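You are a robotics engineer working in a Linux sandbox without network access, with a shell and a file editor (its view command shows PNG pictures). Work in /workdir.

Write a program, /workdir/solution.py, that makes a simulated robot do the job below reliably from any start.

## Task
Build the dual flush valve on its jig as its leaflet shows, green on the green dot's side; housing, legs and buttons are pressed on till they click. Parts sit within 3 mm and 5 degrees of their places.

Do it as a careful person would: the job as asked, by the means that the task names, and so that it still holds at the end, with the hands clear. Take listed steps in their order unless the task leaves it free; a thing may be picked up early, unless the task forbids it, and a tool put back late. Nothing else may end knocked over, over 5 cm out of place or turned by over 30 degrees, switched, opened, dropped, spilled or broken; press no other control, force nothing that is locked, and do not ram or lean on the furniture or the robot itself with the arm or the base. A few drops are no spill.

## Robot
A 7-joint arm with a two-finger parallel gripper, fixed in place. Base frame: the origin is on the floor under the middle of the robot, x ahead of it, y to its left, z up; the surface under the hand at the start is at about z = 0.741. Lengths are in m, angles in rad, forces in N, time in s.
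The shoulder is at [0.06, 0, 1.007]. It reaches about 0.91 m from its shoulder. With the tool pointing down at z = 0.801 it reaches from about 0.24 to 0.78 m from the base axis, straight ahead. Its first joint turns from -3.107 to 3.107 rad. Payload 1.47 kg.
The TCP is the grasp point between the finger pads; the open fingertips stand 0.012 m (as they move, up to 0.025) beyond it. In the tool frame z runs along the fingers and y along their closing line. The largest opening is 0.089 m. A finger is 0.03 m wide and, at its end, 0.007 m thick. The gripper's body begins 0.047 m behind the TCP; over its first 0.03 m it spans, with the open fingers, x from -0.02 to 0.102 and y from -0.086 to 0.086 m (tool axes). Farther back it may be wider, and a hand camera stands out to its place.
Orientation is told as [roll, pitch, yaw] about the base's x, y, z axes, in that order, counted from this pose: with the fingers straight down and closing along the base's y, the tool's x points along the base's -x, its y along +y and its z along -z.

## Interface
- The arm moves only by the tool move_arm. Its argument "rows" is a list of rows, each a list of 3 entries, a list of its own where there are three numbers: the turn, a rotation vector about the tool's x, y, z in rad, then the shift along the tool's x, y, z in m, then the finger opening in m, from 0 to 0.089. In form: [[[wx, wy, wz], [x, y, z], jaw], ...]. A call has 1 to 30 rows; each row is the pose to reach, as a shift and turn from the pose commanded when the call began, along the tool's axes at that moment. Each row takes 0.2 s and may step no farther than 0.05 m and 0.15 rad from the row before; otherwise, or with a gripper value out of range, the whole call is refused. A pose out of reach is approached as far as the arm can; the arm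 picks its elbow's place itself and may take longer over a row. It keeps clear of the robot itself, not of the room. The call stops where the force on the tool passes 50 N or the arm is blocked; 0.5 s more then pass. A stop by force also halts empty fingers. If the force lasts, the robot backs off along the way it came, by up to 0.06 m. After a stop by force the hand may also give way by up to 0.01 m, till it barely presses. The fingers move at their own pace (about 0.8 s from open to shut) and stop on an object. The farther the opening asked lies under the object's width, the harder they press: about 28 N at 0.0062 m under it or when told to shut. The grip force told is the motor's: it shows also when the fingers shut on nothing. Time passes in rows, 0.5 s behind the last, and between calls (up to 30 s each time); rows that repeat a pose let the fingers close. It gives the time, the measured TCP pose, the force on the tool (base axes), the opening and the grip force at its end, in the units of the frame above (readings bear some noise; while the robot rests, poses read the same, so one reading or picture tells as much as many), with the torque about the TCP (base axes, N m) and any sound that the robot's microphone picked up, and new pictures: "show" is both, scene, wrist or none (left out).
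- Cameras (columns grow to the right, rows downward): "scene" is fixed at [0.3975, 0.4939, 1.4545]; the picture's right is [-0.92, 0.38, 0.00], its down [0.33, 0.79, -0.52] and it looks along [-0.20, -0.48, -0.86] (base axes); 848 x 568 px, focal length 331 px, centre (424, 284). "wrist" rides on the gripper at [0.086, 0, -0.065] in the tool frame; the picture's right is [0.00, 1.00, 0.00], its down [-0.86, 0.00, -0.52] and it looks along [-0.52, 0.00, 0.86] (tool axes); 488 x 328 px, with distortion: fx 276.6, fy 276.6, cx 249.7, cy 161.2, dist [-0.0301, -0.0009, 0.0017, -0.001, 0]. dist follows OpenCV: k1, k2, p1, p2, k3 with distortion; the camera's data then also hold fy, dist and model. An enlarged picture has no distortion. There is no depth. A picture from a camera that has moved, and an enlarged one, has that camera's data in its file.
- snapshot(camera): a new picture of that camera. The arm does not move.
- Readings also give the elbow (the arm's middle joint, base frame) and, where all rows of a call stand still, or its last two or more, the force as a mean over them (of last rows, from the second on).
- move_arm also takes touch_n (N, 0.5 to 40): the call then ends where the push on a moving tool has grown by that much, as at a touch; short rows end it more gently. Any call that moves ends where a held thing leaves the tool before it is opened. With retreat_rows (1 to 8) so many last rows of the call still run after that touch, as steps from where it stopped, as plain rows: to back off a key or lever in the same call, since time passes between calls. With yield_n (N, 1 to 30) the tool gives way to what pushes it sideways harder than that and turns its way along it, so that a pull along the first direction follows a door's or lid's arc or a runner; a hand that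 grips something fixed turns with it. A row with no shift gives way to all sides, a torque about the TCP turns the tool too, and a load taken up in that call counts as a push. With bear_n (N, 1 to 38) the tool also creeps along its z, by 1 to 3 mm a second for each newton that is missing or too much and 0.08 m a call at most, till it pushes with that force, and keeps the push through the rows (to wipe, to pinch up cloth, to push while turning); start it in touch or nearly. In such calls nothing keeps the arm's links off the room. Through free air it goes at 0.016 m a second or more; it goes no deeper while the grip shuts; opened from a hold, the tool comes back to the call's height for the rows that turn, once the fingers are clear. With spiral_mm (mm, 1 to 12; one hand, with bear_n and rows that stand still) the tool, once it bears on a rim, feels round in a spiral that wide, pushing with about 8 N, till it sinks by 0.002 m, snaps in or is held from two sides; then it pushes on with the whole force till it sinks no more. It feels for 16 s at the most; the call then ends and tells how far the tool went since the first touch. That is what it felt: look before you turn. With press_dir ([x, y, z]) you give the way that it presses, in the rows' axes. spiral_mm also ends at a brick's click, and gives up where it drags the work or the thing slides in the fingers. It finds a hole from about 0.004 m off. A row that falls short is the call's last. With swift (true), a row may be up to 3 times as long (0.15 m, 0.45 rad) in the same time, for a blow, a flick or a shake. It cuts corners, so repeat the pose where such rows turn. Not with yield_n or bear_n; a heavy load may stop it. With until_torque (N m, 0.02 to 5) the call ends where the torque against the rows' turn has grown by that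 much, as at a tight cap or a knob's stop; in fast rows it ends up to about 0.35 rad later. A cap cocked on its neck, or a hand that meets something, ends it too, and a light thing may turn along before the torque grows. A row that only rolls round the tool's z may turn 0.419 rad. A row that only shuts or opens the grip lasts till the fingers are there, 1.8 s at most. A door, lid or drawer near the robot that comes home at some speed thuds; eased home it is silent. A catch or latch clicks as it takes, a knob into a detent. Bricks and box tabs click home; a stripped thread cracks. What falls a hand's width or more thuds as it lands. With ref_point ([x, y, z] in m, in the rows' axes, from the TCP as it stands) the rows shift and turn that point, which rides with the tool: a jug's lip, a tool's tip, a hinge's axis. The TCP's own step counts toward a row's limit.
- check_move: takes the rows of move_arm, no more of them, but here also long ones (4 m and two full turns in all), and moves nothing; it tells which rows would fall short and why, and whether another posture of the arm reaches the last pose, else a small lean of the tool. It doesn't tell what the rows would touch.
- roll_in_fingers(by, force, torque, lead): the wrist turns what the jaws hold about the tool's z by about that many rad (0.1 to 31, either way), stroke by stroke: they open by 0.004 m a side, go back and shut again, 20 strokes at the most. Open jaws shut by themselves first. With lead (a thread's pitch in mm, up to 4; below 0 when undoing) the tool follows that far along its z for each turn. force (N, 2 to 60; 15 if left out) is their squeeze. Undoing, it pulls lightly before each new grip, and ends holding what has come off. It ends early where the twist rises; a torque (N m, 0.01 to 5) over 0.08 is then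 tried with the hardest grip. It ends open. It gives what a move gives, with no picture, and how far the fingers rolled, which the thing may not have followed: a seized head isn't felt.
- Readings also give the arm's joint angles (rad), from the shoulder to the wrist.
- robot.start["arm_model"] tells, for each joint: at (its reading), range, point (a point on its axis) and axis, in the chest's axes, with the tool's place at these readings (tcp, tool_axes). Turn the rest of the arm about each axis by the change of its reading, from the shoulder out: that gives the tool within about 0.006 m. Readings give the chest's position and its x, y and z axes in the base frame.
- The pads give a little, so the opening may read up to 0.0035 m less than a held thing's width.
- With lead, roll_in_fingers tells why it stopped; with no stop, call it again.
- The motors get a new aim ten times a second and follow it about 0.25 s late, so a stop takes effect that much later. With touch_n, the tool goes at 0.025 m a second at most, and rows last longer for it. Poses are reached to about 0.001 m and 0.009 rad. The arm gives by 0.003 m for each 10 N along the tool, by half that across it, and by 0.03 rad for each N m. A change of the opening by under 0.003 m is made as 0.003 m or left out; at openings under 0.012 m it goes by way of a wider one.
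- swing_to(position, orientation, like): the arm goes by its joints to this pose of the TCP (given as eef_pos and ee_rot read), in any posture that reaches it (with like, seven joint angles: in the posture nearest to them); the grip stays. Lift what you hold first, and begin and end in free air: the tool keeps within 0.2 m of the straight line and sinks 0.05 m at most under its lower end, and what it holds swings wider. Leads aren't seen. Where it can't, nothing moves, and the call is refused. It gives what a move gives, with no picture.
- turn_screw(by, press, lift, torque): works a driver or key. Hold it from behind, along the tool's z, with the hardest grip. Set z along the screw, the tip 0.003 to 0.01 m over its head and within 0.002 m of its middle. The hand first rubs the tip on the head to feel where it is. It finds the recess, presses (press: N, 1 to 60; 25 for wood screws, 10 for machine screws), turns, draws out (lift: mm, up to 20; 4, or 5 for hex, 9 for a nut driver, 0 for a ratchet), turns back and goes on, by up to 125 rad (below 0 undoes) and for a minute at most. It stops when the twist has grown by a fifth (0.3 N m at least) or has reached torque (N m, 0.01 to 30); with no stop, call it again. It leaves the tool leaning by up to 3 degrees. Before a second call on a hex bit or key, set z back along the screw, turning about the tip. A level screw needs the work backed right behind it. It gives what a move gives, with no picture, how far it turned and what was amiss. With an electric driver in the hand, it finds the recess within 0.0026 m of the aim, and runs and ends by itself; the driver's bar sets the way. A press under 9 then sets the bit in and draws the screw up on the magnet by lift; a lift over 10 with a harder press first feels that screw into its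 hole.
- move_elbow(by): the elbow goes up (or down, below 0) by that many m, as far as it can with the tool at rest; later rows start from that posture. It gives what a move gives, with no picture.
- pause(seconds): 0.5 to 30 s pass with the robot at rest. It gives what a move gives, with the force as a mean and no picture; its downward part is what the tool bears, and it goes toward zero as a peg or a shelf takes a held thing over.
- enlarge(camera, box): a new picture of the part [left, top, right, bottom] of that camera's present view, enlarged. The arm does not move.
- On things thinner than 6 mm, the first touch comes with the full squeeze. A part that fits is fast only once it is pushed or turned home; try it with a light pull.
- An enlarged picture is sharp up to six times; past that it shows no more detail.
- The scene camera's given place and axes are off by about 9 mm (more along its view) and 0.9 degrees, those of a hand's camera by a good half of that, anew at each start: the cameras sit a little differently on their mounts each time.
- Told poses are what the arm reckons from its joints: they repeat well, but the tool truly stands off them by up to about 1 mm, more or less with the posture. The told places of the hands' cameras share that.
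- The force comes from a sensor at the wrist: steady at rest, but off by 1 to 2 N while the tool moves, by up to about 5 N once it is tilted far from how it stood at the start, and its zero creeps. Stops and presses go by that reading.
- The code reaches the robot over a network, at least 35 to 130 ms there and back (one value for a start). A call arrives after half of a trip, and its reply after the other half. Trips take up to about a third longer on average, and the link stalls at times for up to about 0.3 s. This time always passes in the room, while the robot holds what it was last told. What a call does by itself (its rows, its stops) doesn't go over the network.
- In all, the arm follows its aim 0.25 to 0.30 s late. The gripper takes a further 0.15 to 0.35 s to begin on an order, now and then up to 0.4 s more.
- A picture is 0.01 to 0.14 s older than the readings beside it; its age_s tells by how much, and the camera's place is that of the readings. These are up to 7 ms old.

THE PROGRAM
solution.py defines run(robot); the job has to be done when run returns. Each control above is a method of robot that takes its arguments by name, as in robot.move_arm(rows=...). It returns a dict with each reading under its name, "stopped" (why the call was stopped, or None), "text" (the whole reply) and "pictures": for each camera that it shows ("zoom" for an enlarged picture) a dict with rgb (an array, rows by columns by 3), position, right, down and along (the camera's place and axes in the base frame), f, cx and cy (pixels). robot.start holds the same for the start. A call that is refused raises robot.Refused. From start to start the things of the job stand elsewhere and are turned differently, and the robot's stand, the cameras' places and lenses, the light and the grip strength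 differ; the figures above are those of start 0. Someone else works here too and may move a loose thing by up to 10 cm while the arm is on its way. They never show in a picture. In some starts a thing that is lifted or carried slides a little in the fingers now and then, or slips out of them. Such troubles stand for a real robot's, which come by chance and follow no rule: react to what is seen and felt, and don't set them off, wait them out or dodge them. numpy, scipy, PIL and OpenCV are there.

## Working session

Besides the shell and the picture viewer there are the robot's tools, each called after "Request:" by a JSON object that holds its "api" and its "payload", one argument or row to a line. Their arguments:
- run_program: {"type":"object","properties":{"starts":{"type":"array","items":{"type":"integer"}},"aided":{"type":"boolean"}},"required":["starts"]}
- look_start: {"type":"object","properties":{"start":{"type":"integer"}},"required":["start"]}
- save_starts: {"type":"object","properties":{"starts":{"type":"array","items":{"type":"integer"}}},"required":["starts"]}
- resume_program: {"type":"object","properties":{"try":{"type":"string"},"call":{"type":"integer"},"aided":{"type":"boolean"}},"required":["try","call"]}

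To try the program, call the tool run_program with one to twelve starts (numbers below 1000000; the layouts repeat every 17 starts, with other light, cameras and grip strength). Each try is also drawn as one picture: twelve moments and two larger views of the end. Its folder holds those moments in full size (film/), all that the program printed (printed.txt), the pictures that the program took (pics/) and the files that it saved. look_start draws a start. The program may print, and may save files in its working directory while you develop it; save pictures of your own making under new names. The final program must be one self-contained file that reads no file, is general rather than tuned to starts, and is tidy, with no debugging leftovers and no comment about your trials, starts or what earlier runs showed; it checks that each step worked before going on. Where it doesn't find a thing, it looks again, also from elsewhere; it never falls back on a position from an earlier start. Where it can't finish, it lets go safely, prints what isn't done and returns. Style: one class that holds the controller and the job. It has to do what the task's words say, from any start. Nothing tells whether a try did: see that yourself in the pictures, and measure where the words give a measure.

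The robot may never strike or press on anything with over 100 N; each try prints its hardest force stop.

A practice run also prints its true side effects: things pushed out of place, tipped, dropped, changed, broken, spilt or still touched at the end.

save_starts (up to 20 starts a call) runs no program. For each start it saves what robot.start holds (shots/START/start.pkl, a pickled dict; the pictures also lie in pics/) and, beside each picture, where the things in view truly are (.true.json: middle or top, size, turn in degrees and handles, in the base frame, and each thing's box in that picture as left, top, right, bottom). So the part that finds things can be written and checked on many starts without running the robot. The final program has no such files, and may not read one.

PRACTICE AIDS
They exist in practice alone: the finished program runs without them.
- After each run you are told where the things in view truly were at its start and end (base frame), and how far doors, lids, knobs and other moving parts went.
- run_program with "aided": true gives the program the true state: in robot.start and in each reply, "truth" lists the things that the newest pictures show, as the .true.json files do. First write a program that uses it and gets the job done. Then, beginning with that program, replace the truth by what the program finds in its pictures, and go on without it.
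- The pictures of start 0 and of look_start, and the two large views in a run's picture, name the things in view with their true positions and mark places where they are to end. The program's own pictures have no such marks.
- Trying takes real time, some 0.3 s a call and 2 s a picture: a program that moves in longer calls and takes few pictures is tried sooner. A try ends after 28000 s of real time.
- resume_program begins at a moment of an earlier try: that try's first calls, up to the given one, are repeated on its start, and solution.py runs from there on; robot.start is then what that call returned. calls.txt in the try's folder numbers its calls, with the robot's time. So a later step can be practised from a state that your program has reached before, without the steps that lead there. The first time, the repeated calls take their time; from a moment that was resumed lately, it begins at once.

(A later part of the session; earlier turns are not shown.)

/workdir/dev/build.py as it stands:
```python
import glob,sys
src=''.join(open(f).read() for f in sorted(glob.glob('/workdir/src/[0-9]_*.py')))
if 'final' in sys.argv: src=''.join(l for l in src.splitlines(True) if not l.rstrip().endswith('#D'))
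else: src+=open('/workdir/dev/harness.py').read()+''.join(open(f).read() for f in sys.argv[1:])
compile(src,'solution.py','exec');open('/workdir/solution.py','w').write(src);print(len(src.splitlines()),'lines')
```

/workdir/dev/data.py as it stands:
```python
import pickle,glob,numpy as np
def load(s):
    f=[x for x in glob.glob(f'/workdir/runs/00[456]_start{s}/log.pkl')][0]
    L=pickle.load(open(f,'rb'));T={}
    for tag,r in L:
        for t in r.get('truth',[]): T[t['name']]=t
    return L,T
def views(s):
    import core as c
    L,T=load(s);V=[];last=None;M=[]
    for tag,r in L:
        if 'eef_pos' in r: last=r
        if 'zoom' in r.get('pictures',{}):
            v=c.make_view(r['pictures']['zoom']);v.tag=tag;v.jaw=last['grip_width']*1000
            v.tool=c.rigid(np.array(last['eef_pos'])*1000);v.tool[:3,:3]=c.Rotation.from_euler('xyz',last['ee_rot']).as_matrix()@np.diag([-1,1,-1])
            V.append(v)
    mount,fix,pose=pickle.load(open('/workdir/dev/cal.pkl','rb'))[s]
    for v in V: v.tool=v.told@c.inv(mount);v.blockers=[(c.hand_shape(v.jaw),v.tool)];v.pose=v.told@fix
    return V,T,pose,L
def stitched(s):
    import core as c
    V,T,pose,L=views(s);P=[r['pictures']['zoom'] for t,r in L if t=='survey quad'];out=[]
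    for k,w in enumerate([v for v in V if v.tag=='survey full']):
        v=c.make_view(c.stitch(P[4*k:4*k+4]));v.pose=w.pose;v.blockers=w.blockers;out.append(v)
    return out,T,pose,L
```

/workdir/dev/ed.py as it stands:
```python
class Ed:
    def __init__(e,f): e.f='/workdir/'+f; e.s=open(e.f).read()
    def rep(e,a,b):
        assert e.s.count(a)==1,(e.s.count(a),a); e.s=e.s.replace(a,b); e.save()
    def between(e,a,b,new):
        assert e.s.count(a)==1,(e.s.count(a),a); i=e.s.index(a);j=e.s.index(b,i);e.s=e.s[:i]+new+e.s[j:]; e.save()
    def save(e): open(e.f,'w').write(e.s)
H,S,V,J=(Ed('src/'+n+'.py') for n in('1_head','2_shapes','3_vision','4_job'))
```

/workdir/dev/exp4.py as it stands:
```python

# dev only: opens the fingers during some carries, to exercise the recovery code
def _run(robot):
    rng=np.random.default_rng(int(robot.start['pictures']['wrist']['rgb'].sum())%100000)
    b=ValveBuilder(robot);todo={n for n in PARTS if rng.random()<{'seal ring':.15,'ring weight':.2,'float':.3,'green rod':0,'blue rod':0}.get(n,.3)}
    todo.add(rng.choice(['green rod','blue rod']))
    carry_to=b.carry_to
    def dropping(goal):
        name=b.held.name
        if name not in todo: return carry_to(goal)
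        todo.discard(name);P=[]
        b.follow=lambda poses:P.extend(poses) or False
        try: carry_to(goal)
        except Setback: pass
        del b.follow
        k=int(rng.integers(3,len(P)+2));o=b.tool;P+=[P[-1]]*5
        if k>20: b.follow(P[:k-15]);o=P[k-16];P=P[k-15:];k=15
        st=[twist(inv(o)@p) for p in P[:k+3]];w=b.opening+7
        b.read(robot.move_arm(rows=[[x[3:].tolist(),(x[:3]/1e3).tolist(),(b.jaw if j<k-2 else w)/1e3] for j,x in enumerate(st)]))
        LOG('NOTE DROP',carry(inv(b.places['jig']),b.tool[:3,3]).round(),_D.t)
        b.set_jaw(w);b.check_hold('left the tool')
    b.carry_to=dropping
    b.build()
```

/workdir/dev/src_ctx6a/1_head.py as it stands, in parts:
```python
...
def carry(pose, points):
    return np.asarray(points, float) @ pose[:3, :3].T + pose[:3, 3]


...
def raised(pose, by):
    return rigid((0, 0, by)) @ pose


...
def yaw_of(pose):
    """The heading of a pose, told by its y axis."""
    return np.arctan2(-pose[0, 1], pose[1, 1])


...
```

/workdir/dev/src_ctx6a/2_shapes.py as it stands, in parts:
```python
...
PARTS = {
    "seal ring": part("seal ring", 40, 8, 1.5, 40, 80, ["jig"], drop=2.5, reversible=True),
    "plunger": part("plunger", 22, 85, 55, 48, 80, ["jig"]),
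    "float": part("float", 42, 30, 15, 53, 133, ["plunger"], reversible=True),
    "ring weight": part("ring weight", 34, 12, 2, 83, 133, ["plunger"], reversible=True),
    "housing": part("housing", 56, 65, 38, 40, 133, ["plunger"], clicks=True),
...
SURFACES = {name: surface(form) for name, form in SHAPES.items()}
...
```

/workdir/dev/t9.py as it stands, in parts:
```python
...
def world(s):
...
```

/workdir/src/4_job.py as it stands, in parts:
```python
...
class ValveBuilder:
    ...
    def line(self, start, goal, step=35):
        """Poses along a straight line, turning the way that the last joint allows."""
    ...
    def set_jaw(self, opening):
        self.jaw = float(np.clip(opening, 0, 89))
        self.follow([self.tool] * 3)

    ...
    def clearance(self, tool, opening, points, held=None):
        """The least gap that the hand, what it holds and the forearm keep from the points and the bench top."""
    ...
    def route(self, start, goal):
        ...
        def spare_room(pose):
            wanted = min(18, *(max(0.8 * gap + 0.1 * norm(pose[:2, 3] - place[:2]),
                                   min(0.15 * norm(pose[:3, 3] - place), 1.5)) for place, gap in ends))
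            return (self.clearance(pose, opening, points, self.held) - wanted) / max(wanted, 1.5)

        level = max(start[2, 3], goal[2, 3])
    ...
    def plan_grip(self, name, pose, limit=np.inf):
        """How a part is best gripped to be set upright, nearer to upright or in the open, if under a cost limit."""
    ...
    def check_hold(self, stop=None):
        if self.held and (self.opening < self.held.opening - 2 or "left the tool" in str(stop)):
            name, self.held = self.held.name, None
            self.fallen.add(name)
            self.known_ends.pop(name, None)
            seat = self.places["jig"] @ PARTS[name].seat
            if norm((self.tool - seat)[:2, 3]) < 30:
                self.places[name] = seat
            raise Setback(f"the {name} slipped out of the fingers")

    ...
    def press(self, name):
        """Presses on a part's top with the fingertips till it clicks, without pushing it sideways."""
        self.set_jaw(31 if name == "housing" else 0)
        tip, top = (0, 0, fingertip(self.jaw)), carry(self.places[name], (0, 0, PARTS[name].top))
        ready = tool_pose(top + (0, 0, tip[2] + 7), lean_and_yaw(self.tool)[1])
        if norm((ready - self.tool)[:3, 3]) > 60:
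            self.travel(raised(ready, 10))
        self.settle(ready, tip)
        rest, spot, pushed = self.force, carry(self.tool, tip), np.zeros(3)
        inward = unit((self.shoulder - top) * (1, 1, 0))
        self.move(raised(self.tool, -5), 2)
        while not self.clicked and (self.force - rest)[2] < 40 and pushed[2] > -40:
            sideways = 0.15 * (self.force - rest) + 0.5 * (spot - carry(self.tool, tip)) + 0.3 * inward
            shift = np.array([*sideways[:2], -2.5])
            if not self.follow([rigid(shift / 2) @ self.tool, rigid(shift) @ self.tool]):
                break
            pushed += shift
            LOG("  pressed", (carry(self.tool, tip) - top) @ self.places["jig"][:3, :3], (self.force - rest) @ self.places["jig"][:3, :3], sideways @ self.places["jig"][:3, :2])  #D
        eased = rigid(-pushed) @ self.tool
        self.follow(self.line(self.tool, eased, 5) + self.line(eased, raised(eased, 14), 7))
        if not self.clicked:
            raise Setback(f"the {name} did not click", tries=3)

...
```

```bash
cd /workdir/dev; python3 build.py exp4.py; (timeout 570 python3 t9.py 2>&1 | tail -22)
```

```text
1805 lines
0 21s seal ring: p-0.00 w1.5 gap50 k0.0 o14 a0 sg6; plunger: p-0.00 w-1.5 gap50 k0.0 o14 a0 sg34; float: p-0.00 w-1.5 gap37 k0.0 o14 a0 sg13; ring weight: p-0.00 w1.7 gap36 k0.0 o14 a0 sg10; housing: p-0.00 w-1.7 gap30 k0.0 o14 a0 sg12; first leg: p-0.00 w1.5 gap26 k0.0 o14 a0 sg18; second leg: p-0.00 w1.6 gap31 k0.0 o14 a0 sg18; bridge: p0.56 w-0.5 gap15 k0.5 o14 a18 sg24; green rod: p-0.00 w1.7 gap29 k0.0 o14 a0 sg8; blue rod: p-0.00 w1.5 gap40 k0.0 o14 a0 sg8; bezel: p-0.00 w1.9 gap43 k0.0 o14 a0 sg10; green button: p-0.34 w-2.1 gap12 k0.0 o14 a9 sg11; blue button: p-0.00 w2.4 gap9 k0.0 o14 a0 sg11
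1 14s seal ring: p-0.00 w1.6 gap39 k0.0 o14 a0 sg6; plunger: p-0.00 w1.6 gap50 k0.0 o14 a0 sg34; float: p-0.00 w1.6 gap50 k0.0 o14 a0 sg13; ring weight: p-0.00 w1.7 gap16 k0.0 o14 a0 sg10; housing: p-0.00 w1.5 gap50 k0.0 o14 a0 sg12; first leg: p-0.00 w1.6 gap26 k0.0 o14 a0 sg18; second leg: p-0.00 w-1.5 gap31 k0.0 o14 a0 sg18; bridge: p-0.00 w-0.2 gap24 k0.0 o14 a0 sg25; green rod: p-0.00 w-1.7 gap25 k0.0 o14 a0 sg8; blue rod: p-0.00 w-1.6 gap40 k0.0 o14 a0 sg8; bezel: p-0.00 w2.0 gap50 k0.0 o14 a0 sg10; green button: p0.45 w0.4 gap50 k0.0 o14 a0 sg11; blue button: p-0.00 w-1.7 gap13 k0.0 o14 a0 sg11
2 15s seal ring: p-0.00 w-1.6 gap48 k0.0 o14 a0 sg6; plunger: p-0.00 w-1.6 gap34 k0.0 o14 a0 sg34; float: p-0.00 w-1.6 gap23 k0.0 o14 a0 sg13; ring weight: p-0.00 w-1.6 gap33 k0.0 o14 a0 sg10; housing: p-0.00 w-1.6 gap50 k0.0 o14 a0 sg12; first leg: p-0.00 w1.5 gap22 k0.0 o14 a0 sg18; second leg: p-0.00 w1.6 gap27 k0.0 o14 a0 sg18; bridge: p0.45 w-0.9 gap13 k0.3 o14 a0 sg25; green rod: p-0.00 w1.6 gap25 k0.0 o14 a0 sg8; blue rod: p-0.00 w1.7 gap40 k0.0 o14 a0 sg8; bezel: p-0.00 w1.7 gap25 k0.0 o14 a0 sg10; green button: p-0.00 w-1.6 gap50 k0.0 o14 a0 sg11; blue button: p-0.00 w-1.6 gap50 k0.0 o14 a0 sg11
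3 16s seal ring: p-0.00 w-1.6 gap25 k0.0 o14 a0 sg6; plunger: p-0.00 w-1.7 gap38 k0.0 o14 a0 sg34; float: p-0.00 w1.5 gap50 k0.0 o14 a0 sg13; ring weight: p-0.00 w-1.7 gap12 k0.0 o14 a0 sg10; housing: p-0.00 w-1.6 gap50 k0.0 o14 a0 sg12; first leg: p-0.00 w1.7 gap26 k0.0 o14 a0 sg18; second leg: p-0.00 w-1.7 gap26 k0.0 o14 a0 sg18; bridge: p-0.00 w-1.4 gap43 k0.0 o14 a0 sg25; green rod: p-0.00 w1.5 gap22 k0.0 o14 a0 sg8; blue rod: p-0.00 w1.6 gap22 k0.0 o14 a0 sg8; bezel: p-0.00 w-0.2 gap35 k0.0 o14 a0 sg10; green button: p-0.00 w-1.5 gap23 k0.0 o14 a0 sg11; blue button: p-0.00 w1.6 gap50 k0.0 o14 a0 sg11
4 21s seal ring: p-0.00 w1.2 gap20 k0.0 o14 a0 sg6; plunger: p-0.00 w1.5 gap50 k0.0 o14 a0 sg34; float: p-0.00 w-1.7 gap27 k0.0 o14 a0 sg13; ring weight: p-0.00 w1.7 gap44 k0.0 o14 a0 sg10; housing: p-0.00 w1.7 gap50 k0.0 o14 a0 sg12; first leg: p-0.00 w1.6 gap22 k0.0 o14 a0 sg18; second leg: p-0.00 w1.6 gap27 k0.0 o14 a0 sg18; bridge: p-0.00 w-0.1 gap45 k0.0 o14 a0 sg25; green rod: p-0.00 w-1.7 gap21 k0.0 o14 a0 sg8; blue rod: p-0.00 w-1.6 gap40 k0.0 o14 a0 sg8; bezel: p-0.00 w0.8 gap50 k0.0 o14 a0 sg10; green button: p-0.00 w-1.7 gap50 k0.0 o14 a0 sg11; blue button: p-0.56 w-2.8 gap3 k0.0 o14 a17 sg10
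5 16s seal ring: p-0.00 w-1.6 gap40 k0.0 o14 a0 sg6; plunger: p-0.00 w-1.5 gap25 k0.0 o14 a0 sg34; float: p-0.00 w-1.6 gap50 k0.0 o14 a0 sg13; ring weight: p-0.00 w1.6 gap22 k0.0 o14 a0 sg10; housing: p-0.00 w-1.4 gap50 k0.0 o14 a0 sg12; first leg: p-0.00 w1.7 gap26 k0.0 o14 a0 sg18; second leg: p-0.00 w1.5 gap27 k0.0 o14 a0 sg18; bridge: p-0.00 w0.6 gap50 k0.0 o14 a0 sg25; green rod: p-0.00 w1.5 gap25 k0.0 o14 a0 sg8; blue rod: p-0.00 w1.6 gap40 k0.0 o14 a0 sg8; bezel: p-0.00 w1.6 gap40 k0.0 o14 a0 sg10; green button: p-0.00 w1.6 gap50 k0.0 o14 a0 sg11; blue button: p-0.00 w1.6 gap25 k0.0 o14 a0 sg11
6 17s seal ring: p-0.00 w-1.7 gap21 k0.0 o14 a0 sg6; plunger: p-0.00 w1.5 gap50 k0.0 o14 a0 sg34; float: p-0.00 w-1.5 gap50 k0.0 o14 a0 sg13; ring weight: p-0.00 w-1.8 gap13 k0.0 o14 a0 sg10; housing: p-0.00 w1.6 gap50 k0.0 o14 a0 sg12; first leg: p-0.00 w-1.5 gap22 k0.0 o14 a0 sg18; second leg: p-0.00 w1.7 gap27 k0.0 o14 a0 sg18; bridge: p-0.00 w0.7 gap50 k0.0 o14 a0 sg25; green rod: p-0.00 w-1.6 gap29 k0.0 o14 a0 sg8; blue rod: p-0.00 w-1.6 gap40 k0.0 o14 a0 sg8; bezel: p-0.00 w0.2 gap50 k0.0 o14 a0 sg10; green button: p-0.00 w1.6 gap50 k0.0 o14 a0 sg11; blue button: p-0.00 w1.5 gap50 k0.0 o14 a0 sg11
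7 14s seal ring: p-0.00 w1.6 gap41 k0.0 o14 a0 sg6; plunger: p0.11 w-1.5 gap50 k0.0 o14 a0 sg35; float: p-0.00 w1.5 gap31 k0.0 o14 a0 sg13; ring weight: p-0.00 w-1.7 gap17 k0.0 o14 a0 sg10; housing: p-0.00 w1.6 gap50 k0.0 o14 a0 sg12; first leg: p-0.00 w1.5 gap17 k0.0 o14 a0 sg18; second leg: p-0.00 w1.6 gap23 k0.0 o14 a0 sg18; bridge: p-0.00 w0.3 gap12 k0.0 o6 a0 sg25; green rod: p0.11 w-1.2 gap24 k0.0 o14 a0 sg8; blue rod: p0.22 w-0.9 gap40 k0.0 o14 a0 sg8; bezel: p-0.00 w-0.8 gap20 k0.0 o14 a0 sg10; green button: p-0.00 w1.7 gap50 k0.0 o14 a0 sg11; blue button: p-0.00 w-1.5 gap39 k0.0 o14 a0 sg11
8 16s seal ring: p-0.00 w1.6 gap19 k0.0 o14 a0 sg6; plunger: p-0.00 w-1.6 gap50 k0.0 o14 a0 sg34; float: p-0.00 w-1.7 gap43 k0.0 o14 a0 sg13; ring weight: p-0.00 w1.6 gap20 k0.0 o14 a0 sg10; housing: p-0.00 w1.5 gap50 k0.0 o14 a0 sg12; first leg: p-0.00 w1.6 gap22 k0.0 o14 a0 sg18; second leg: p-0.00 w-1.7 gap31 k0.0 o14 a0 sg18; bridge: p-0.00 w0.0 gap50 k0.0 o14 a0 sg25; green rod: p-0.00 w-1.6 gap29 k0.0 o14 a0 sg8; blue rod: p-0.00 w1.6 gap40 k0.0 o14 a0 sg8; bezel: p-0.00 w0.1 gap31 k0.0 o14 a0 sg10; green button: p-0.00 w1.7 gap50 k0.0 o14 a0 sg11; blue button: p0.45 w0.6 gap35 k0.0 o14 a0 sg10
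9 17s seal ring: p-0.00 w-1.6 gap41 k0.0 o14 a0 sg6; plunger: p-0.00 w1.7 gap50 k0.0 o14 a0 sg34; float: p-0.00 w1.5 gap32 k0.0 o14 a0 sg13; ring weight: p-0.00 w1.7 gap40 k0.0 o14 a0 sg10; housing: p-0.00 w-1.6 gap50 k0.0 o14 a0 sg12; first leg: p-0.00 w1.6 gap22 k0.0 o14 a0 sg18; second leg: p-0.00 w1.6 gap27 k0.0 o14 a0 sg18; bridge: p-0.00 w0.3 gap2 k0.0 o6 a0 sg25; green rod: p-0.00 w1.5 gap21 k0.0 o14 a0 sg8; blue rod: p-0.00 w1.5 gap40 k0.0 o14 a0 sg8; bezel: p0.11 w-0.3 gap10 k0.0 o14 a0 sg10; green button: p-0.00 w1.5 gap37 k0.0 o14 a0 sg11; blue button: p-0.00 w-1.5 gap32 k0.0 o14 a0 sg11
10 19s seal ring: p-0.00 w-1.6 gap46 k0.0 o14 a0 sg6; plunger: p-0.00 w-1.6 gap50 k0.0 o14 a0 sg34; float: p-0.00 w1.5 gap20 k0.0 o14 a0 sg13; ring weight: p-0.00 w-1.7 gap50 k0.0 o14 a0 sg10; housing: p-0.00 w1.7 gap50 k0.0 o14 a0 sg12; first leg: p-0.22 w-2.7 gap12 k0.0 o14 a0 sg16; second leg: p-0.00 w-1.6 gap13 k0.0 o14 a0 sg18; bridge: p-0.00 w1.4 gap12 k0.0 o6 a0 sg25; green rod: p-0.00 w-1.5 gap21 k0.0 o14 a0 sg8; blue rod: p-0.00 w-1.7 gap40 k0.0 o14 a0 sg8; bezel: p-0.00 w1.7 gap35 k0.0 o14 a0 sg10; green button: p-0.00 w-1.5 gap50 k0.0 o14 a0 sg11; blue button: p-0.00 w-1.6 gap50 k0.0 o14 a0 sg11
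11 18s seal ring: p-0.00 w-1.5 gap48 k0.0 o14 a0 sg6; plunger: p-0.00 w1.6 gap50 k0.0 o14 a0 sg34; float: p-0.00 w1.6 gap50 k0.0 o14 a0 sg13; ring weight: p-0.00 w-1.5 gap50 k0.0 o14 a0 sg10; housing: p-0.00 w1.6 gap50 k0.0 o14 a0 sg12; first leg: p-0.00 w-1.7 gap22 k0.0 o14 a0 sg18; second leg: p-0.00 w-1.6 gap27 k0.0 o14 a0 sg18; bridge: p0.11 w-0.5 gap11 k0.0 o14 a0 sg26; green rod: p-0.00 w1.6 gap25 k0.0 o14 a0 sg8; blue rod: p-0.00 w-1.7 gap40 k0.0 o14 a0 sg8; bezel: p-0.00 w-1.8 gap30 k0.0 o14 a0 sg10; green button: p-0.00 w-1.5 gap47 k0.0 o14 a0 sg11; blue button: p0.45 w-0.1 gap7 k0.0 o14 a13 sg10
12 20s seal ring: p-0.00 w-1.6 gap14 k0.0 o14 a0 sg6; plunger: p-0.00 w-1.7 gap50 k0.0 o14 a0 sg34; float: p-0.00 w-1.6 gap25 k0.0 o14 a0 sg13; ring weight: p-0.00 w-1.6 gap20 k0.0 o14 a0 sg10; housing: p-0.00 w1.5 gap50 k0.0 o14 a0 sg12; first leg: p-0.00 w-1.7 gap22 k0.0 o14 a0 sg18; second leg: p-0.00 w-1.6 gap27 k0.0 o14 a0 sg18; bridge: p0.34 w-0.5 gap34 k0.0 o14 a0 sg25; green rod: p-0.00 w-1.5 gap25 k0.0 o14 a0 sg8; blue rod: p-0.00 w-1.7 gap40 k0.0 o14 a0 sg8; bezel: p-0.00 w0.1 gap49 k0.0 o14 a0 sg10; green button: p-0.56 w-2.4 gap8 k0.0 o14 a17 sg10; blue button: p-0.00 w1.6 gap44 k0.0 o14 a0 sg11
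   route 100 0 0 -0.02 [7, 30]
13 16s seal ring: p-0.00 w1.6 gap50 k0.0 o14 a0 sg6; plunger: p-0.00 w1.5 gap36 k0.0 o14 a0 sg34; float: p-0.00 w-1.6 gap21 k0.0 o14 a0 sg13; ring weight: p-0.00 w1.6 gap50 k0.0 o14 a0 sg10; housing: p-0.00 w-1.7 gap50 k0.0 o14 a0 sg12; first leg: p0.11 w1.5 gap20 k0.0 o14 a0 sg20; second leg: p0.11 w-1.1 gap27 k0.0 o14 a0 sg19; bridge: p0.34 w-0.5 gap7 k0.5 o14 a10 sg25; green rod: p0.11 w-1.0 gap24 k0.0 o14 a0 sg8; blue rod: p0.22 w-0.9 gap40 k0.0 o14 a0 sg8; bezel: p-0.00 w-0.0 gap50 k0.0 o14 a0 sg10; green button: p-0.00 w1.5 gap44 k0.0 o14 a0 sg11; blue button: p-0.00 w0.5 gap12 k0.0 o14 a0 sg11
14 16s seal ring: p-0.00 w-1.6 gap28 k0.0 o14 a0 sg4; plunger: p-0.00 w-1.6 gap50 k0.0 o14 a0 sg34; float: p-0.00 w-1.5 gap31 k0.0 o14 a0 sg13; ring weight: p-0.00 w-1.5 gap50 k0.0 o14 a0 sg10; housing: p-0.00 w-1.5 gap50 k0.0 o14 a0 sg12; first leg: p-0.00 w1.7 gap26 k0.0 o14 a0 sg18; second leg: p-0.00 w1.5 gap27 k0.0 o14 a0 sg18; bridge: p-0.00 w1.9 gap34 k0.0 o14 a0 sg25; green rod: p-0.00 w1.6 gap25 k0.0 o14 a0 sg8; blue rod: p-0.00 w-1.5 gap40 k0.0 o14 a0 sg8; bezel: p-0.11 w-1.5 gap10 k0.0 o14 a3 sg10; green button: p-0.00 w-1.6 gap50 k0.0 o14 a0 sg11; blue button: p-0.00 w-1.6 gap50 k0.0 o14 a0 sg11
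15 14s seal ring: p-0.00 w0.6 gap13 k0.0 o14 a0 sg6; plunger: p-0.00 w-1.6 gap39 k0.0 o14 a0 sg34; float: p-0.00 w1.6 gap19 k0.0 o14 a0 sg13; ring weight: p-0.00 w1.6 gap38 k0.0 o14 a0 sg10; housing: p-0.00 w-1.6 gap50 k0.0 o14 a0 sg12; first leg: p-0.00 w1.5 gap26 k0.0 o14 a0 sg18; second leg: p-0.00 w-1.6 gap31 k0.0 o14 a0 sg18; bridge: p-0.00 w1.6 gap37 k0.0 o14 a0 sg25; green rod: p-0.00 w-1.5 gap29 k0.0 o14 a0 sg8; blue rod: p-0.00 w-1.7 gap40 k0.0 o14 a0 sg8; bezel: p-0.00 w2.0 gap18 k0.0 o14 a0 sg10; green button: p-0.00 w1.6 gap36 k0.0 o14 a0 sg11; blue button: p-0.00 w-1.5 gap50 k0.0 o14 a0 sg11
   route -1 0 0 -0.7 [0, 32]
16 19s seal ring: p-0.00 w1.7 gap33 k0.0 o14 a0 sg6; plunger: p-0.00 w-1.7 gap50 k0.0 o14 a0 sg34; float: p-0.00 w1.7 gap21 k0.0 o14 a0 sg13; ring weight: p-0.00 w1.6 gap11 k0.0 o14 a0 sg10; housing: p-0.00 w1.4 gap34 k0.0 o14 a0 sg12; first leg: !!there is no clear way for the hand [110. 182.   8.]; second leg: p-0.22 w-2.4 gap14 k0.0 o14 a0 sg16; bridge: p-0.00 w2.4 gap41 k0.0 o14 a0 sg25; green rod: p-0.00 w-1.3 gap13 k0.0 o14 a0 sg8; blue rod: p-0.00 w-1.5 gap34 k0.0 o14 a0 sg8; bezel: p-0.00 w0.1 gap50 k0.0 o14 a0 sg10; green button: p-0.00 w1.7 gap50 k0.0 o14 a0 sg11; blue button: p-0.00 w-1.4 gap50 k0.0 o14 a0 sg11
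```

```bash
cd /workdir/dev; cat t9.py; cat > t34.py <<'E'
import sys;sys.argv=sys.argv[:1]
from t9 import *
b=world(16)
for n in list(PARTS)[:5]: b.places[n]=b.places['jig']@PARTS[n].seat
name='first leg';g=b.plan_grip(name,b.places[name]);print(np.array([g.cost,*g.info]).round(2),g.opening,g.lift)
J=inv(b.places['jig'])
for n in b.places: print(n,carry(J,b.places[n][:3,3]).round(),round(yaw_of(J@b.places[n]),2))
held=Record(name=name,pose=inv(g.tool)@g.turned);src=b.places.pop(name)
for up in (0,10,20,26,40,60):
  t=raised(g.tool,up)
  print(up,{n:(round(b.clearance(t,14,carry(p,SURFACES[n])),1),round(b.clearance(t,14,carry(p,SURFACES[n]),held),1)) for n,p in b.places.items() if n in('bench','block','leaflet','second leg')})
E
python3 t34.py
```

```text
# offline planner test on true layouts
import core
from core import *
from data import *
import sys,time,os
def world(s):
    if not os.path.exists(f'/workdir/dev/w{s}.pkl'):
        L,T=load(s);pickle.dump((L[0][1],T),open(f'/workdir/dev/w{s}.pkl','wb'))
    st,T=pickle.load(open(f'/workdir/dev/w{s}.pkl','rb'));b=ValveBuilder(Record(start=st))
    for n,tn in core._NM.items():
        t=T[tn];b.places[n]=upright(np.r_[t['centre'][:2],t['foot_top_z'][0]]*1000,np.radians(t['yaw']))
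    b.places['bench']=b.places['jig'];b.table=b.places['jig'][2,3]
    for n,sp in PARTS.items():
        if sp.slot is not None: b.places[n]=b.places['block']@sp.slot
    return b
core.LOG=lambda *a: a[0]=="   route" and a[4]<0 and print(*a)
if __name__=='__main__':
  for s in map(int,sys.argv[1:]) if sys.argv[1:] else range(17):
    b=world(s);o=[];t0=time.time();jig=b.places['jig']
    b.tool=tool_pose(carry(jig,(0,0,250)),yaw_of(jig));b.joints=[0]*7
    for n,sp in PARTS.items():
        try:
            g=b.plan_grip(n,b.places[n]);b.jaw=b.opening=g.opening
            c=b.route(b.tool,g.above)
            b.held=Record(name=n,pose=inv(g.tool)@g.turned);b.places.pop(n);b.tool=raised(g.tool,g.lift);b.jaw=b.opening=sp.width
            seat=b.plan_seat(n);t=jig@seat@inv(b.held.pose);b.travel=lambda *G:[b.route(x,y) for x,y in zip((b.tool,*G),G)];b.carry_to(raised(t,sp.stroke+30))
            gap=b.clearance(raised(t,6),sp.width+8,b.obstacles());ok=b.strain(t)+b.strain(raised(t,sp.stroke+30))<1
            if g.info[0] or g.info[2]<9 or abs(g.info[3])>.1 or gap<1 or not ok: o.append(f'{n}: p{g.info[0]:.2f} w{g.info[1]:.1f} gap{g.info[2]:.0f} k{g.info[3]:.1f} o{g.info[4]} a{g.info[5]:.0f} sg{gap:.0f}'+' UNREACH'*(not ok))
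            b.tool=raised(t,sp.top-sp.hold+10)
        except Setback as e: o.append(f'{n}: !!{e} {carry(inv(jig),b.places.get(n,b.tool)[:3,3]).round()}')
        b.held=None;b.places[n]=jig@sp.seat
    print(s,'%.0fs'%(time.time()-t0),'; '.join(o))
[25.35  0.56 -0.09  7.04  0.    6.   33.85  0.    0.    0.56] 20.0 26
seal ring [ 0.  0. 40.] -0.0
plunger [ 0.  0. 48.] -0.0
float [ 0.  0. 53.] -0.0
ring weight [ 0.  0. 83.] -0.0
housing [ 0.  0. 40.] -0.0
block [172. 151.   0.] -0.47
bridge [368.  65.   0.] -2.86
bezel [ 178. -118.    0.] -1.88
green button [317. -49.   0.] 2.13
blue button [  29. -195.    0.] -0.12
jig [0. 0. 0.] -0.0
green rod [192. 140.   5.] -0.47
blue rod [233. 119.   5.] -0.47
first leg [110. 182.   8.] -0.47
second leg [151. 161.   8.] -0.47
leaflet [-152.  199.    0.] 0.07
bench [0. 0. 0.] -0.0
0 {'block': (np.float64(50.0), np.float64(0.0)), 'second leg': (np.float64(9.5), np.float64(9.5)), 'leaflet': (np.float64(9.8), np.float64(9.8)), 'bench': (np.float64(7.8), np.float64(7.8))}
10 {'block': (np.float64(50.0), np.float64(0.0)), 'second leg': (np.float64(15.4), np.float64(15.4)), 'leaflet': (np.float64(11.1), np.float64(11.1)), 'bench': (np.float64(14.9), np.float64(14.9))}
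20 {'block': (np.float64(50.0), np.float64(7.0)), 'second leg': (np.float64(18.1), np.float64(18.1)), 'leaflet': (np.float64(16.3), np.float64(16.3)), 'bench': (np.float64(16.7), np.float64(16.7))}
26 {'block': (np.float64(50.0), np.float64(13.0)), 'second leg': (np.float64(18.9), np.float64(18.9)), 'leaflet': (np.float64(18.0), np.float64(18.0)), 'bench': (np.float64(14.9), np.float64(14.9))}
40 {'block': (np.float64(50.0), np.float64(27.0)), 'second leg': (np.float64(26.0), np.float64(26.0)), 'leaflet': (np.float64(23.1), np.float64(23.1)), 'bench': (np.float64(11.1), np.float64(11.1))}
60 {'block': (np.float64(50.0), np.float64(47.0)), 'second leg': (np.float64(33.5), np.float64(30.2)), 'leaflet': (np.float64(28.4), np.float64(28.4)), 'bench': (np.float64(6.3), np.float64(6.3))}
```

```bash
cd /workdir/dev; python3 - <<'E'
from ed import *
J.rep("""            return (self.clearance(pose, opening, points, self.held) - wanted) / max(wanted, 1.5)
""","""            leaving = norm((pose - start)[:3, 3]) < 40
            return (self.clearance(pose, opening, points, self.held) - wanted) / (max(wanted, 1.5) + 1.5 * leaving)
""")
J.rep("""            name, self.held = self.held.name, None
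            self.fallen.add(name)
            self.known_ends.pop(name, None)
""","""            name, opening, self.held = self.held.name, self.held.opening, None
            self.set_jaw(opening + 8)
            self.fallen.add(name)
            self.known_ends.pop(name, None)
""")
J.rep("self.line(eased, raised(eased, 14), 7))","self.line(eased, raised(eased, 28), 7))")
E
python3 t9.py 16 | cut -c1-420; python3 build.py exp4.py
```

```text
   route 0 0 0 -0.5 [0, 32]
16 20s seal ring: p-0.00 w1.7 gap33 k0.0 o14 a0 sg6; plunger: p-0.00 w-1.7 gap50 k0.0 o14 a0 sg34; float: p-0.00 w1.7 gap21 k0.0 o14 a0 sg13; ring weight: p-0.00 w1.6 gap11 k0.0 o14 a0 sg10; housing: p-0.00 w1.4 gap34 k0.0 o14 a0 sg12; first leg: p0.56 w-0.1 gap7 k0.0 o6 a34 sg22; second leg: p-0.22 w-2.4 gap14 k0.0 o14 a0 sg16; bridge: p-0.00 w2.4 gap41 k0.0 o14 a0 sg25; green rod: p-0.00 w-1.3 gap13 k0.0 o14 a0 sg8
1807 lines
```

Request:
{"api": "run_program", "payload": {
  "starts": [20,22,23,32,25,33],
  "aided": true
}}

```text
start 20: the program ran to its end; ended at 898 s after 484 calls; force stops 0; side effects: none; picture: runs/017_start20/film.png
truly, at the start (base frame, m): seal ring middle [0.247, 0.532, 0.745], turned -172.0 degrees; plunger tube middle [0.32, 0.587, 0.783], turned 121.0 degrees; yellow float middle [0.165, 0.481, 0.756], turned -19.0 degrees; ring weight middle [0.326, 0.351, 0.747], turned 152.0 degrees; black bridge middle [0.291, 0.264, 0.749], turned 147.0 degrees; green push rod middle [0.637, 0.367, 0.782], turned -44.0 degrees; blue push rod middle [0.67, 0.335, 0.782], turned -44.0 degrees; button bezel middle [0.49, 0.237, 0.747], turned -161.0 degrees; valve housing middle [0.138, 0.63, 0.773], turned -26.0 degrees; bridge leg middle [0.57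, 0.43, 0.809], turned -44.0 degrees; bridge leg middle [0.603, 0.399, 0.809], turned -44.0 degrees; large flush button middle [0.381, 0.28, 0.753], turned -120.0 degrees; small flush button middle [0.493, 0.147, 0.753], turned 113.0 degrees; valve base middle [0.419, 0.423, 0.781], turned -49.0 degrees; leaflet middle [0.439, 0.68, 0.873], turned -47.0 degrees; brown spares box right front ear middle [0.031, 0.669, 0.742], turned to -0.0 degrees (shut 90.0, open 0.0)
truly, at the end (base frame, m): plunger tube middle [0.419, 0.423, 0.831], turned 90.0 degrees; black bridge middle [0.42, 0.423, 0.894], turned -49.0 degrees; button bezel middle [0.42, 0.424, 0.908], turned -48.0 degrees; valve housing middle [0.419, 0.423, 0.813], turned -72.0 degrees; bridge leg middle [0.391, 0.455, 0.844], turned -49.0 degrees; bridge leg middle [0.447, 0.39, 0.844], turned -178.0 degrees; large flush button middle [0.408, 0.437, 0.921], turned 98.0 degrees; small flush button middle [0.432, 0.41, 0.921], turned 138.0 degrees; valve base middle [0.419, 0.423, 0.781], turned -49.0 degrees; bench vice screw bar middle [0.692, 0.448, 0.907], turned to 0.0 degrees (shut 0.0, open 200.0); leaflet middle [0.439, 0.68, 0.873], turned -47.0 degrees; drilled block middle [0.62, 0.383, 0.752], turned -43.0 degrees; bench vice jaw middle [0.749, 0.497, 0.931], slid to 0.0 (shut 0.0, open 0.08)
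truly, parts that move: brown spares box right front ear turns from 90 (shut) to 0 (open) degrees: -0 at the start, -0 to -0 on the way, -0 at the end; bench vice screw bar turns from 0 (shut) to 200 (open) degrees: 0 at the start, 0 to 0 on the way, 0 at the end; bench vice jaw slides from 0 (shut) to 80 (open) mm: 0 at the start, 0 to 0 on the way, 0 at the end; brown spares box right side turns from 90 (shut) to 0 (open) degrees: -0 at the start, -0 to -0 on the way, -0 at the end; brown spares box right back ear turns from 90 (shut) to 0 (open) degrees: 0 at the start, 0 to 0 on the way, 0 at the end
the second leg slipped out of the fingers
the green rod slipped out of the fingers
the green button slipped out of the fingers
the blue button slipped out of the fingers
The valve is built.

start 22: the program ran to its end; ended at 959 s after 519 calls; force stops 0; side effects: none; picture: runs/017_start22/film.png
truly, at the start (base frame, m): seal ring middle [0.309, 0.29, 0.743], turned -146.0 degrees; plunger tube middle [0.259, 0.505, 0.782], turned -123.0 degrees; yellow float middle [0.261, 0.421, 0.754], turned -149.0 degrees; ring weight middle [0.362, 0.481, 0.745], turned -152.0 degrees; black bridge middle [0.374, 0.205, 0.747], turned 65.0 degrees; green push rod middle [0.67, 0.261, 0.781], turned -54.0 degrees; blue push rod middle [0.697, 0.224, 0.781], turned -54.0 degrees; button bezel middle [0.524, 0.137, 0.746], turned -70.0 degrees; valve housing middle [0.315, 0.571, 0.772], turned 88.0 degrees; bridge leg middle [0.616, 0.336, 0.807], turned -54.0 degrees; bridge leg middle [0.643, 0.298, 0.807], turned -54.0 degrees; large flush button middle [0.449, 0.071, 0.751], turned -33.0 degrees; small flush button middle [0.661, 0.151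, 0.751], turned 33.0 degrees; valve base middle [0.44, 0.384, 0.779], turned -48.0 degrees; drilled block middle [0.657, 0.28, 0.751], turned -54.0 degrees; bench vice screw bar middle [0.713, 0.416, 0.905], turned to 0.0 degrees (shut 0.0, open 200.0)
truly, at the end (base frame, m): black bridge middle [0.441, 0.385, 0.892], turned -48.0 degrees; button bezel middle [0.44, 0.386, 0.907], turned -48.0 degrees; valve housing middle [0.44, 0.384, 0.812], turned 62.0 degrees; bridge leg middle [0.411, 0.416, 0.842], turned -48.0 degrees; bridge leg middle [0.469, 0.352, 0.842], turned 148.0 degrees; large flush button middle [0.429, 0.399, 0.919], turned 6.0 degrees; small flush button middle [0.452, 0.372, 0.919], turned -122.0 degrees; valve base middle [0.44, 0.384, 0.779], turned -48.0 degrees; bench vice screw bar middle [0.713, 0.416, 0.905], turned to 0.0 degrees (shut 0.0, open 200.0); leaflet middle [0.51, 0.627, 0.872], turned -48.0 degrees; bench vice jaw middle [0.768, 0.466, 0.929], slid to 0.0 (shut 0.0, open 0.08); drilled block middle [0.657, 0.28, 0.751], turned -55.0 degrees
truly, parts that move: bench vice screw bar turns from 0 (shut) to 200 (open) degrees: 0 at the start, 0 to 0 on the way, 0 at the end; bench vice jaw slides from 0 (shut) to 80 (open) mm: 0 at the start, 0 to 0 on the way, 0 at the end; brown spares box right back ear turns from 90 (shut) to 0 (open) degrees: 0 at the start, 0 to 0 on the way, 0 at the end
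the green rod slipped out of the fingers
the bezel slipped out of the fingers
the bezel is no longer where it was
The valve is built.

start 23: the program ran to its end; ended at 1516 s after 834 calls; force stops 0; side effects: none; picture: runs/017_start23/film.png
truly, at the start (base frame, m): seal ring middle [0.578, 0.254, 0.741], turned -9.0 degrees; plunger tube middle [0.564, 0.325, 0.78], turned 88.0 degrees; yellow float middle [0.467, 0.443, 0.752], turned 140.0 degrees; ring weight middle [0.326, 0.385, 0.743], turned -165.0 degrees; black bridge middle [0.454, -0.071, 0.745], turned -151.0 degrees; green push rod middle [0.622, -0.119, 0.779], turned -106.0 degrees; blue push rod middle [0.609, -0.164, 0.779], turned -106.0 degrees; button bezel middle [0.362, 0.148, 0.744], turned -143.0 degrees; valve housing middle [0.333, 0.305, 0.77], turned -53.0 degrees; bridge leg middle [0.646, -0.031, 0.805], turned -106.0 degrees; bridge leg middle [0.634, -0.075, 0.805], turned -106.0 degrees; large flush button middle [0.349, 0.027, 0.749], turned -9.0 degrees; small flush button middle [0.405, -0.212, 0.749], turned 37.0 degrees; valve base middle [0.537, 0.096, 0.777], turned -86.0 degrees; bench vice screw bar middle [0.77, -0.05, 0.903], turned to 0.0 degrees (shut 0.0, open 200.0); drilled block middle [0.628, -0.097, 0.749], turned -106.0 degrees
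truly, at the end (base frame, m): plunger tube middle [0.537, 0.096, 0.828], turned 55.0 degrees; black bridge middle [0.537, 0.097, 0.89], turned -87.0 degrees; green push rod middle [0.537, 0.115, 0.879], turned 94.0 degrees; button bezel middle [0.537, 0.098, 0.905], turned -86.0 degrees; valve housing middle [0.537, 0.096, 0.81], turned -100.0 degrees; bridge leg middle [0.535, 0.139, 0.84], turned -9.0 degrees; bridge leg middle [0.54, 0.053, 0.84], turned -120.0 degrees; large flush button middle [0.537, 0.115, 0.917], turned -13.0 degrees; small flush button middle [0.538, 0.078, 0.917], turned -126.0 degrees; valve base middle [0.537, 0.096, 0.777], turned -86.0 degrees; bench vice screw bar middle [0.77, -0.05, 0.903], turned to 0.0 degrees (shut 0.0, open 200.0); leaflet middle [0.744, 0.228, 0.87], turned -87.0 degrees; bench vice jaw middle [0.844, -0.045, 0.927], slid to 0.0 (shut 0.0, open 0.08); drilled block middle [0.628, -0.097, 0.749], turned -105.0 degrees
truly, parts that move: bench vice screw bar turns from 0 (shut) to 200 (open) degrees: 0 at the start, 0 to 0 on the way, 0 at the end; bench vice jaw slides from 0 (shut) to 80 (open) mm: 0 at the start, 0 to 0 on the way, 0 at the end; brown spares box right back ear turns from 90 (shut) to 0 (open) degrees: 0 at the start, 0 to 0 on the way, 0 at the end; brown spares box right side turns from 90 (shut) to 0 (open) degrees: -0 at the start, -0 to -0 on the way, -0 at the end; brown spares box right front ear turns from 90 (shut) to 0 (open) degrees: -0 at the start, -0 to -0 on the way, -0 at the end; brown spares box inner wall turns from 90 (shut) to 0 (open) degrees: 0 at the start, 0 to 0 on the way, 0 at the end; press tool start button slides from 0 (shut) to 4 (open) mm: -0 at the start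, -0 to -0 on the way, -0 at the end
the float is no longer where it was
the ring weight slipped out of the fingers
the first leg slipped out of the fingers
the second leg slipped out of the fingers
the bridge slipped out of the fingers
the blue rod slipped out of the fingers
the blue button did not click
the blue button did not click
the blue button did not click
The valve is built.

start 32: the program ran to its end; ended at 953 s after 522 calls; force stops 0; side effects: none; picture: runs/017_start32/film.png
truly, at the start (base frame, m): seal ring middle [0.233, 0.664, 0.746], turned -41.0 degrees; plunger tube middle [0.248, 0.582, 0.785], turned 143.0 degrees; yellow float middle [0.148, 0.626, 0.757], turned 159.0 degrees; ring weight middle [0.115, 0.397, 0.748], turned 40.0 degrees; black bridge middle [0.254, 0.354, 0.75], turned 155.0 degrees; green push rod middle [0.516, 0.199, 0.784], turned -62.0 degrees; blue push rod middle [0.538, 0.158, 0.784], turned -62.0 degrees; button bezel middle [0.463, 0.126, 0.749], turned -47.0 degrees; valve housing middle [0.172, 0.516, 0.775], turned 59.0 degrees; bridge leg middle [0.473, 0.28, 0.81], turned -62.0 degrees; bridge leg middle [0.494, 0.239, 0.81], turned -62.0 degrees; large flush button middle [0.539, 0.369, 0.754], turned -21.0 degrees; small flush button middle [0.364, 0.196, 0.754], turned 19.0 degrees; valve base middle [0.38, 0.443, 0.782], turned -44.0 degrees; leaflet middle [0.415, 0.701, 0.875], turned -44.0 degrees; bench vice screw bar middle [0.65, 0.491, 0.908], turned to 0.0 degrees (shut 0.0, open 200.0)
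truly, at the end (base frame, m): plunger tube middle [0.38, 0.443, 0.833], turned 110.0 degrees; black bridge middle [0.38, 0.444, 0.895], turned -44.0 degrees; button bezel middle [0.379, 0.445, 0.91], turned -44.0 degrees; valve housing middle [0.38, 0.443, 0.815], turned 27.0 degrees; bridge leg middle [0.349, 0.473, 0.845], turned -44.0 degrees; bridge leg middle [0.41, 0.413, 0.845], turned -44.0 degrees; large flush button middle [0.367, 0.457, 0.922], turned 157.0 degrees; small flush button middle [0.393, 0.432, 0.922], turned -31.0 degrees; valve base middle [0.38, 0.443, 0.782], turned -44.0 degrees; bench vice screw bar middle [0.65, 0.491, 0.908], turned to 0.0 degrees (shut 0.0, open 200.0); leaflet middle [0.415, 0.701, 0.875], turned -44.0 degrees; bench vice jaw middle [0.702, 0.544, 0.932], slid to 0.0 (shut 0.0, open 0.08); drilled block middle [0.505, 0.219, 0.754], turned -62.0 degrees
truly, parts that move: bench vice screw bar turns from 0 (shut) to 200 (open) degrees: 0 at the start, 0 to 0 on the way, 0 at the end; bench vice jaw slides from 0 (shut) to 80 (open) mm: 0 at the start, 0 to 0 on the way, 0 at the end; brown spares box right back ear turns from 90 (shut) to 0 (open) degrees: 0 at the start, 0 to 0 on the way, 0 at the end; brown spares box right side turns from 90 (shut) to 0 (open) degrees: -0 at the start, -0 to -0 on the way, -0 at the end; brown spares box right lid wing turns from 90 (shut) to 0 (open) degrees: 0 at the start, 0 to 0 on the way, 0 at the end
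the green rod slipped out of the fingers
the green button slipped out of the fingers
the blue button slipped out of the fingers
The valve is built.

start 25: the program ran to its end; ended at 939 s after 495 calls; force stops 0; side effects: none; picture: runs/017_start25/film.png
truly, at the start (base frame, m): seal ring middle [0.302, 0.451, 0.742], turned -57.0 degrees; plunger tube middle [0.292, 0.634, 0.781], turned -99.0 degrees; yellow float middle [0.226, 0.416, 0.753], turned -59.0 degrees; ring weight middle [0.231, 0.514, 0.744], turned -164.0 degrees; black bridge middle [0.52, 0.238, 0.746], turned -152.0 degrees; green push rod middle [0.579, 0.4, 0.779], turned -55.0 degrees; blue push rod middle [0.606, 0.362, 0.779], turned -55.0 degrees; button bezel middle [0.409, 0.332, 0.744], turned -131.0 degrees; valve housing middle [0.166, 0.561, 0.77], turned 164.0 degrees; bridge leg middle [0.527, 0.476, 0.806], turned -55.0 degrees; bridge leg middle [0.553, 0.438, 0.806], turned -55.0 degrees; large flush button middle [0.421, 0.252, 0.75], turned 72.0 degrees; small flush button middle [0.73, 0.429, 0.75], turned 94.0 degrees; drilled block middle [0.566, 0.419, 0.749], turned -55.0 degrees; valve base middle [0.397, 0.537, 0.778], turned -43.0 degrees; valve insert middle [0.702, 0.165, 0.761], turned -43.0 degrees
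truly, at the end (base frame, m): plunger tube middle [0.397, 0.537, 0.829], turned -115.0 degrees; black bridge middle [0.397, 0.538, 0.891], turned -43.0 degrees; green push rod middle [0.384, 0.551, 0.88], turned -8.0 degrees; button bezel middle [0.397, 0.539, 0.906], turned -44.0 degrees; valve housing middle [0.397, 0.537, 0.811], turned 135.0 degrees; bridge leg middle [0.366, 0.567, 0.841], turned 121.0 degrees; bridge leg middle [0.429, 0.508, 0.841], turned -43.0 degrees; large flush button middle [0.384, 0.551, 0.918], turned -96.0 degrees; small flush button middle [0.41, 0.526, 0.918], turned -78.0 degrees; valve base middle [0.397, 0.537, 0.778], turned -43.0 degrees; bench vice screw bar middle [0.666, 0.59, 0.904], turned to 0.0 degrees (shut 0.0, open 200.0); drilled block middle [0.566, 0.419, 0.749], turned -55.0 degrees; bench vice jaw middle [0.717, 0.645, 0.928], slid to 0.0 (shut 0.0, open 0.08); leaflet middle [0.403, 0.804, 0.871], turned -40.0 degrees
truly, parts that move: bench vice screw bar turns from 0 (shut) to 200 (open) degrees: 0 at the start, 0 to 0 on the way, 0 at the end; bench vice jaw slides from 0 (shut) to 80 (open) mm: 0 at the start, 0 to 0 on the way, 0 at the end
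the seal ring slipped out of the fingers
the ring weight slipped out of the fingers
the green rod slipped out of the fingers
the blue button slipped out of the fingers
there is no clear way for the hand
The valve is built.

start 33: the program ran to its end; ended at 1138 s after 619 calls; force stops 0; side effects: none; picture: runs/017_start33/film.png
truly, at the start (base frame, m): seal ring middle [0.35, 0.185, 0.743], turned -52.0 degrees; plunger tube middle [0.051, 0.472, 0.782], turned -79.0 degrees; yellow float middle [0.306, 0.516, 0.754], turned 55.0 degrees; ring weight middle [0.296, 0.409, 0.745], turned -43.0 degrees; black bridge middle [0.697, 0.122, 0.747], turned 148.0 degrees; green push rod middle [0.635, 0.303, 0.781], turned -75.0 degrees; blue push rod middle [0.647, 0.259, 0.781], turned -75.0 degrees; button bezel middle [0.433, 0.141, 0.746], turned -156.0 degrees; valve housing middle [0.246, 0.314, 0.772], turned -23.0 degrees; bridge leg middle [0.611, 0.392, 0.807], turned -75.0 degrees; bridge leg middle [0.623, 0.347, 0.807], turned -75.0 degrees; large flush button middle [0.578, 0.084, 0.751], turned 74.0 degrees; small flush button middle [0.277, 0.2, 0.751], turned -55.0 degrees; valve insert middle [0.671, -0.047, 0.762], turned -48.0 degrees; flow meter middle [0.713, -0.01, 0.781], turned -48.0 degrees; valve insert middle [0.707, -0.088, 0.762], turned -48.0 degrees
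truly, at the end (base frame, m): black bridge middle [0.402, 0.353, 0.892], turned -48.0 degrees; button bezel middle [0.402, 0.354, 0.907], turned -48.0 degrees; valve housing middle [0.402, 0.352, 0.812], turned -64.0 degrees; bridge leg middle [0.373, 0.384, 0.842], turned 26.0 degrees; large flush button middle [0.39, 0.367, 0.919], turned 114.0 degrees; small flush button middle [0.414, 0.34, 0.919], turned 110.0 degrees; valve base middle [0.402, 0.352, 0.779], turned -48.0 degrees; bench vice screw bar middle [0.675, 0.38, 0.905], turned to 0.0 degrees (shut 0.0, open 200.0); leaflet middle [0.448, 0.598, 0.872], turned -44.0 degrees; bench vice jaw middle [0.731, 0.43, 0.929], slid to 0.0 (shut 0.0, open 0.08); drilled block middle [0.629, 0.325, 0.751], turned -75.0 degrees
truly, parts that move: bench vice screw bar turns from 0 (shut) to 200 (open) degrees: 0 at the start, 0 to 0 on the way, 0 at the end; bench vice jaw slides from 0 (shut) to 80 (open) mm: 0 at the start, 0 to 0 on the way, 0 at the end; brown spares box right front ear turns from 90 (shut) to 0 (open) degrees: -0 at the start, -0 to -0 on the way, -0 at the end; brown spares box right side turns from 90 (shut) to 0 (open) degrees: -0 at the start, -0 to -0 on the way, -0 at the end; brown spares box inner wall turns from 90 (shut) to 0 (open) degrees: 0 at the start, 0 to 0 on the way, 0 at the end; brown spares box right back ear turns from 90 (shut) to 0 (open) degrees: 0 at the start, 0 to 0 on the way, 0 at the end
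the seal ring is no longer where it was
the housing slipped out of the fingers
the blue rod slipped out of the fingers
the blue button did not click
the blue button did not click
the blue button did not click
The valve is built.
```

```bash
cd /workdir/dev; cp -r ../src src_ctx6b; cat sm.py; python3 sm.py 017 | cut -c1-200 | head -150
```

```text
# compact summary of anything unusual in runs
import sys,glob,re,os
for d in sorted(sum((glob.glob(f'/workdir/runs/{a}*') for a in sys.argv[1:]),[])):
    out=[];cur='';low=0;pf=None
    def add(n,t): out.append(f'{n}:{t}')
    for l in open(d+'/log.txt').read().splitlines():
        w=l.split()
        if not w: continue
        if not w[0].isdigit():
            if 'Error' in l: out.append(l[:120])
            continue
        n=w[0];t=' '.join(w[1:])
        if w[1]=='==' or w[1]=='END':
            if low>1: add(n,f'{cur} {low} hops')
            low=0
            if w[1]=='==': cur=' '.join(w[2:-1])
            else: add(n,t)
        elif w[1]=='lowered': low+=1
        elif w[1]=='pressed': pf=re.findall(r'\[([^\]]*)\]',t)[1].split()
        elif w[1] in('SETBACK','UNVERIFIED','STOP','NOTE') and 'changed by' not in t and 'left the tool' not in t: add(n,t.replace('SETBACK the','!')[:80]+(' '+cur)*(w[1]!='SETBACK'))
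        elif w[1]=='SOUND' and w[3] not in('None','snap'): add(n,' '.join(w[3:]))
        elif w[1] in('measure','in'):
            s=float(re.search(r' s(\d\.\d+)',t)[1]);D=[float(x) for x in re.search(r'd\(([^)]*)\)',t)[1].replace('|',' ').split()];T=re.search(r'T\((\S+) (\S+) (\S+)',t)
            if s<.6 or w[1]=='in' and (abs(D[2])>1.2 or abs(D[4])>25) or T and max(abs(float(x)) for x in T.groups())>2.2: add(n,(t+' '+cur*(w[1]=='in')).replace('measure','m').replace(' tilt 0',''))
        elif w[1]=='route' and float(w[5])<-.1: add(n,t)
    print(os.path.basename(d),' | '.join(out));
017_start20 160:NOTE DROP [139. 122. 167.] 303.20 second leg | 162:! second leg slipped out of the fingers | 185:NOTE search second leg 1.12 [139. 121. 68.] second leg | 191:NOTE inspect second leg 0.
017_start22 103:m plunger s0.00 v0.00 d(0.00 0.00 0.00|-0 -0 0) T(-0.8 -0.0 -0.5)  | 189:m first leg s0.00 v0.00 d(0.00 0.00 0.00|-0 -0 -0) T(0.8 0.0 0.0)  | 203:NOTE DROP [134. 50. 177.] 365.90 green
017_start23 20:NOTE swing [-2.4 0.9 2.8 2.4 -0.4 1. 0.3] [0.5 -0.9 -0.2 2.5 -0.2 1. 0.2] 5.70 0 seal ring | 71:m float s0.20 v1.00 d(-4.31 0.03 -0.00|0 0 -0) T(-33.7 63.4 0.3)  | 71:! float is no long
017_start25 39:NOTE DROP [-10. -128. 93.] 71.70 seal ring | 41:! seal ring slipped out of the fingers | 64:NOTE search seal ring 1.51 [-11. -129. 4.] seal ring | 70:NOTE inspect seal ring 1.80 180 T(0
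017_start32 31:route 0 0 0 -0.12 [50, 6] | 105:m plunger s0.00 v0.00 d(0.00 0.00 -0.00|-0 -0 -0) T(0.4 -0.2 -0.5)  | 187:in hand s0.91 v0.77 d(-0.09 -0.10 -5.07|-1 -5 -1) 0.34 0.91 T(0.2 -0.2 -0.5) br
017_start33 37:m seal ring s0.18 v1.00 d(-2.53 1.06 -0.00|-0 -0 0) T(34.7 -57.4 0.4)  | 37:! seal ring is no longer where it was | 128:NOTE DROP [-75. -142. 155.] 249.10 housing | 130:! housing slippe
```

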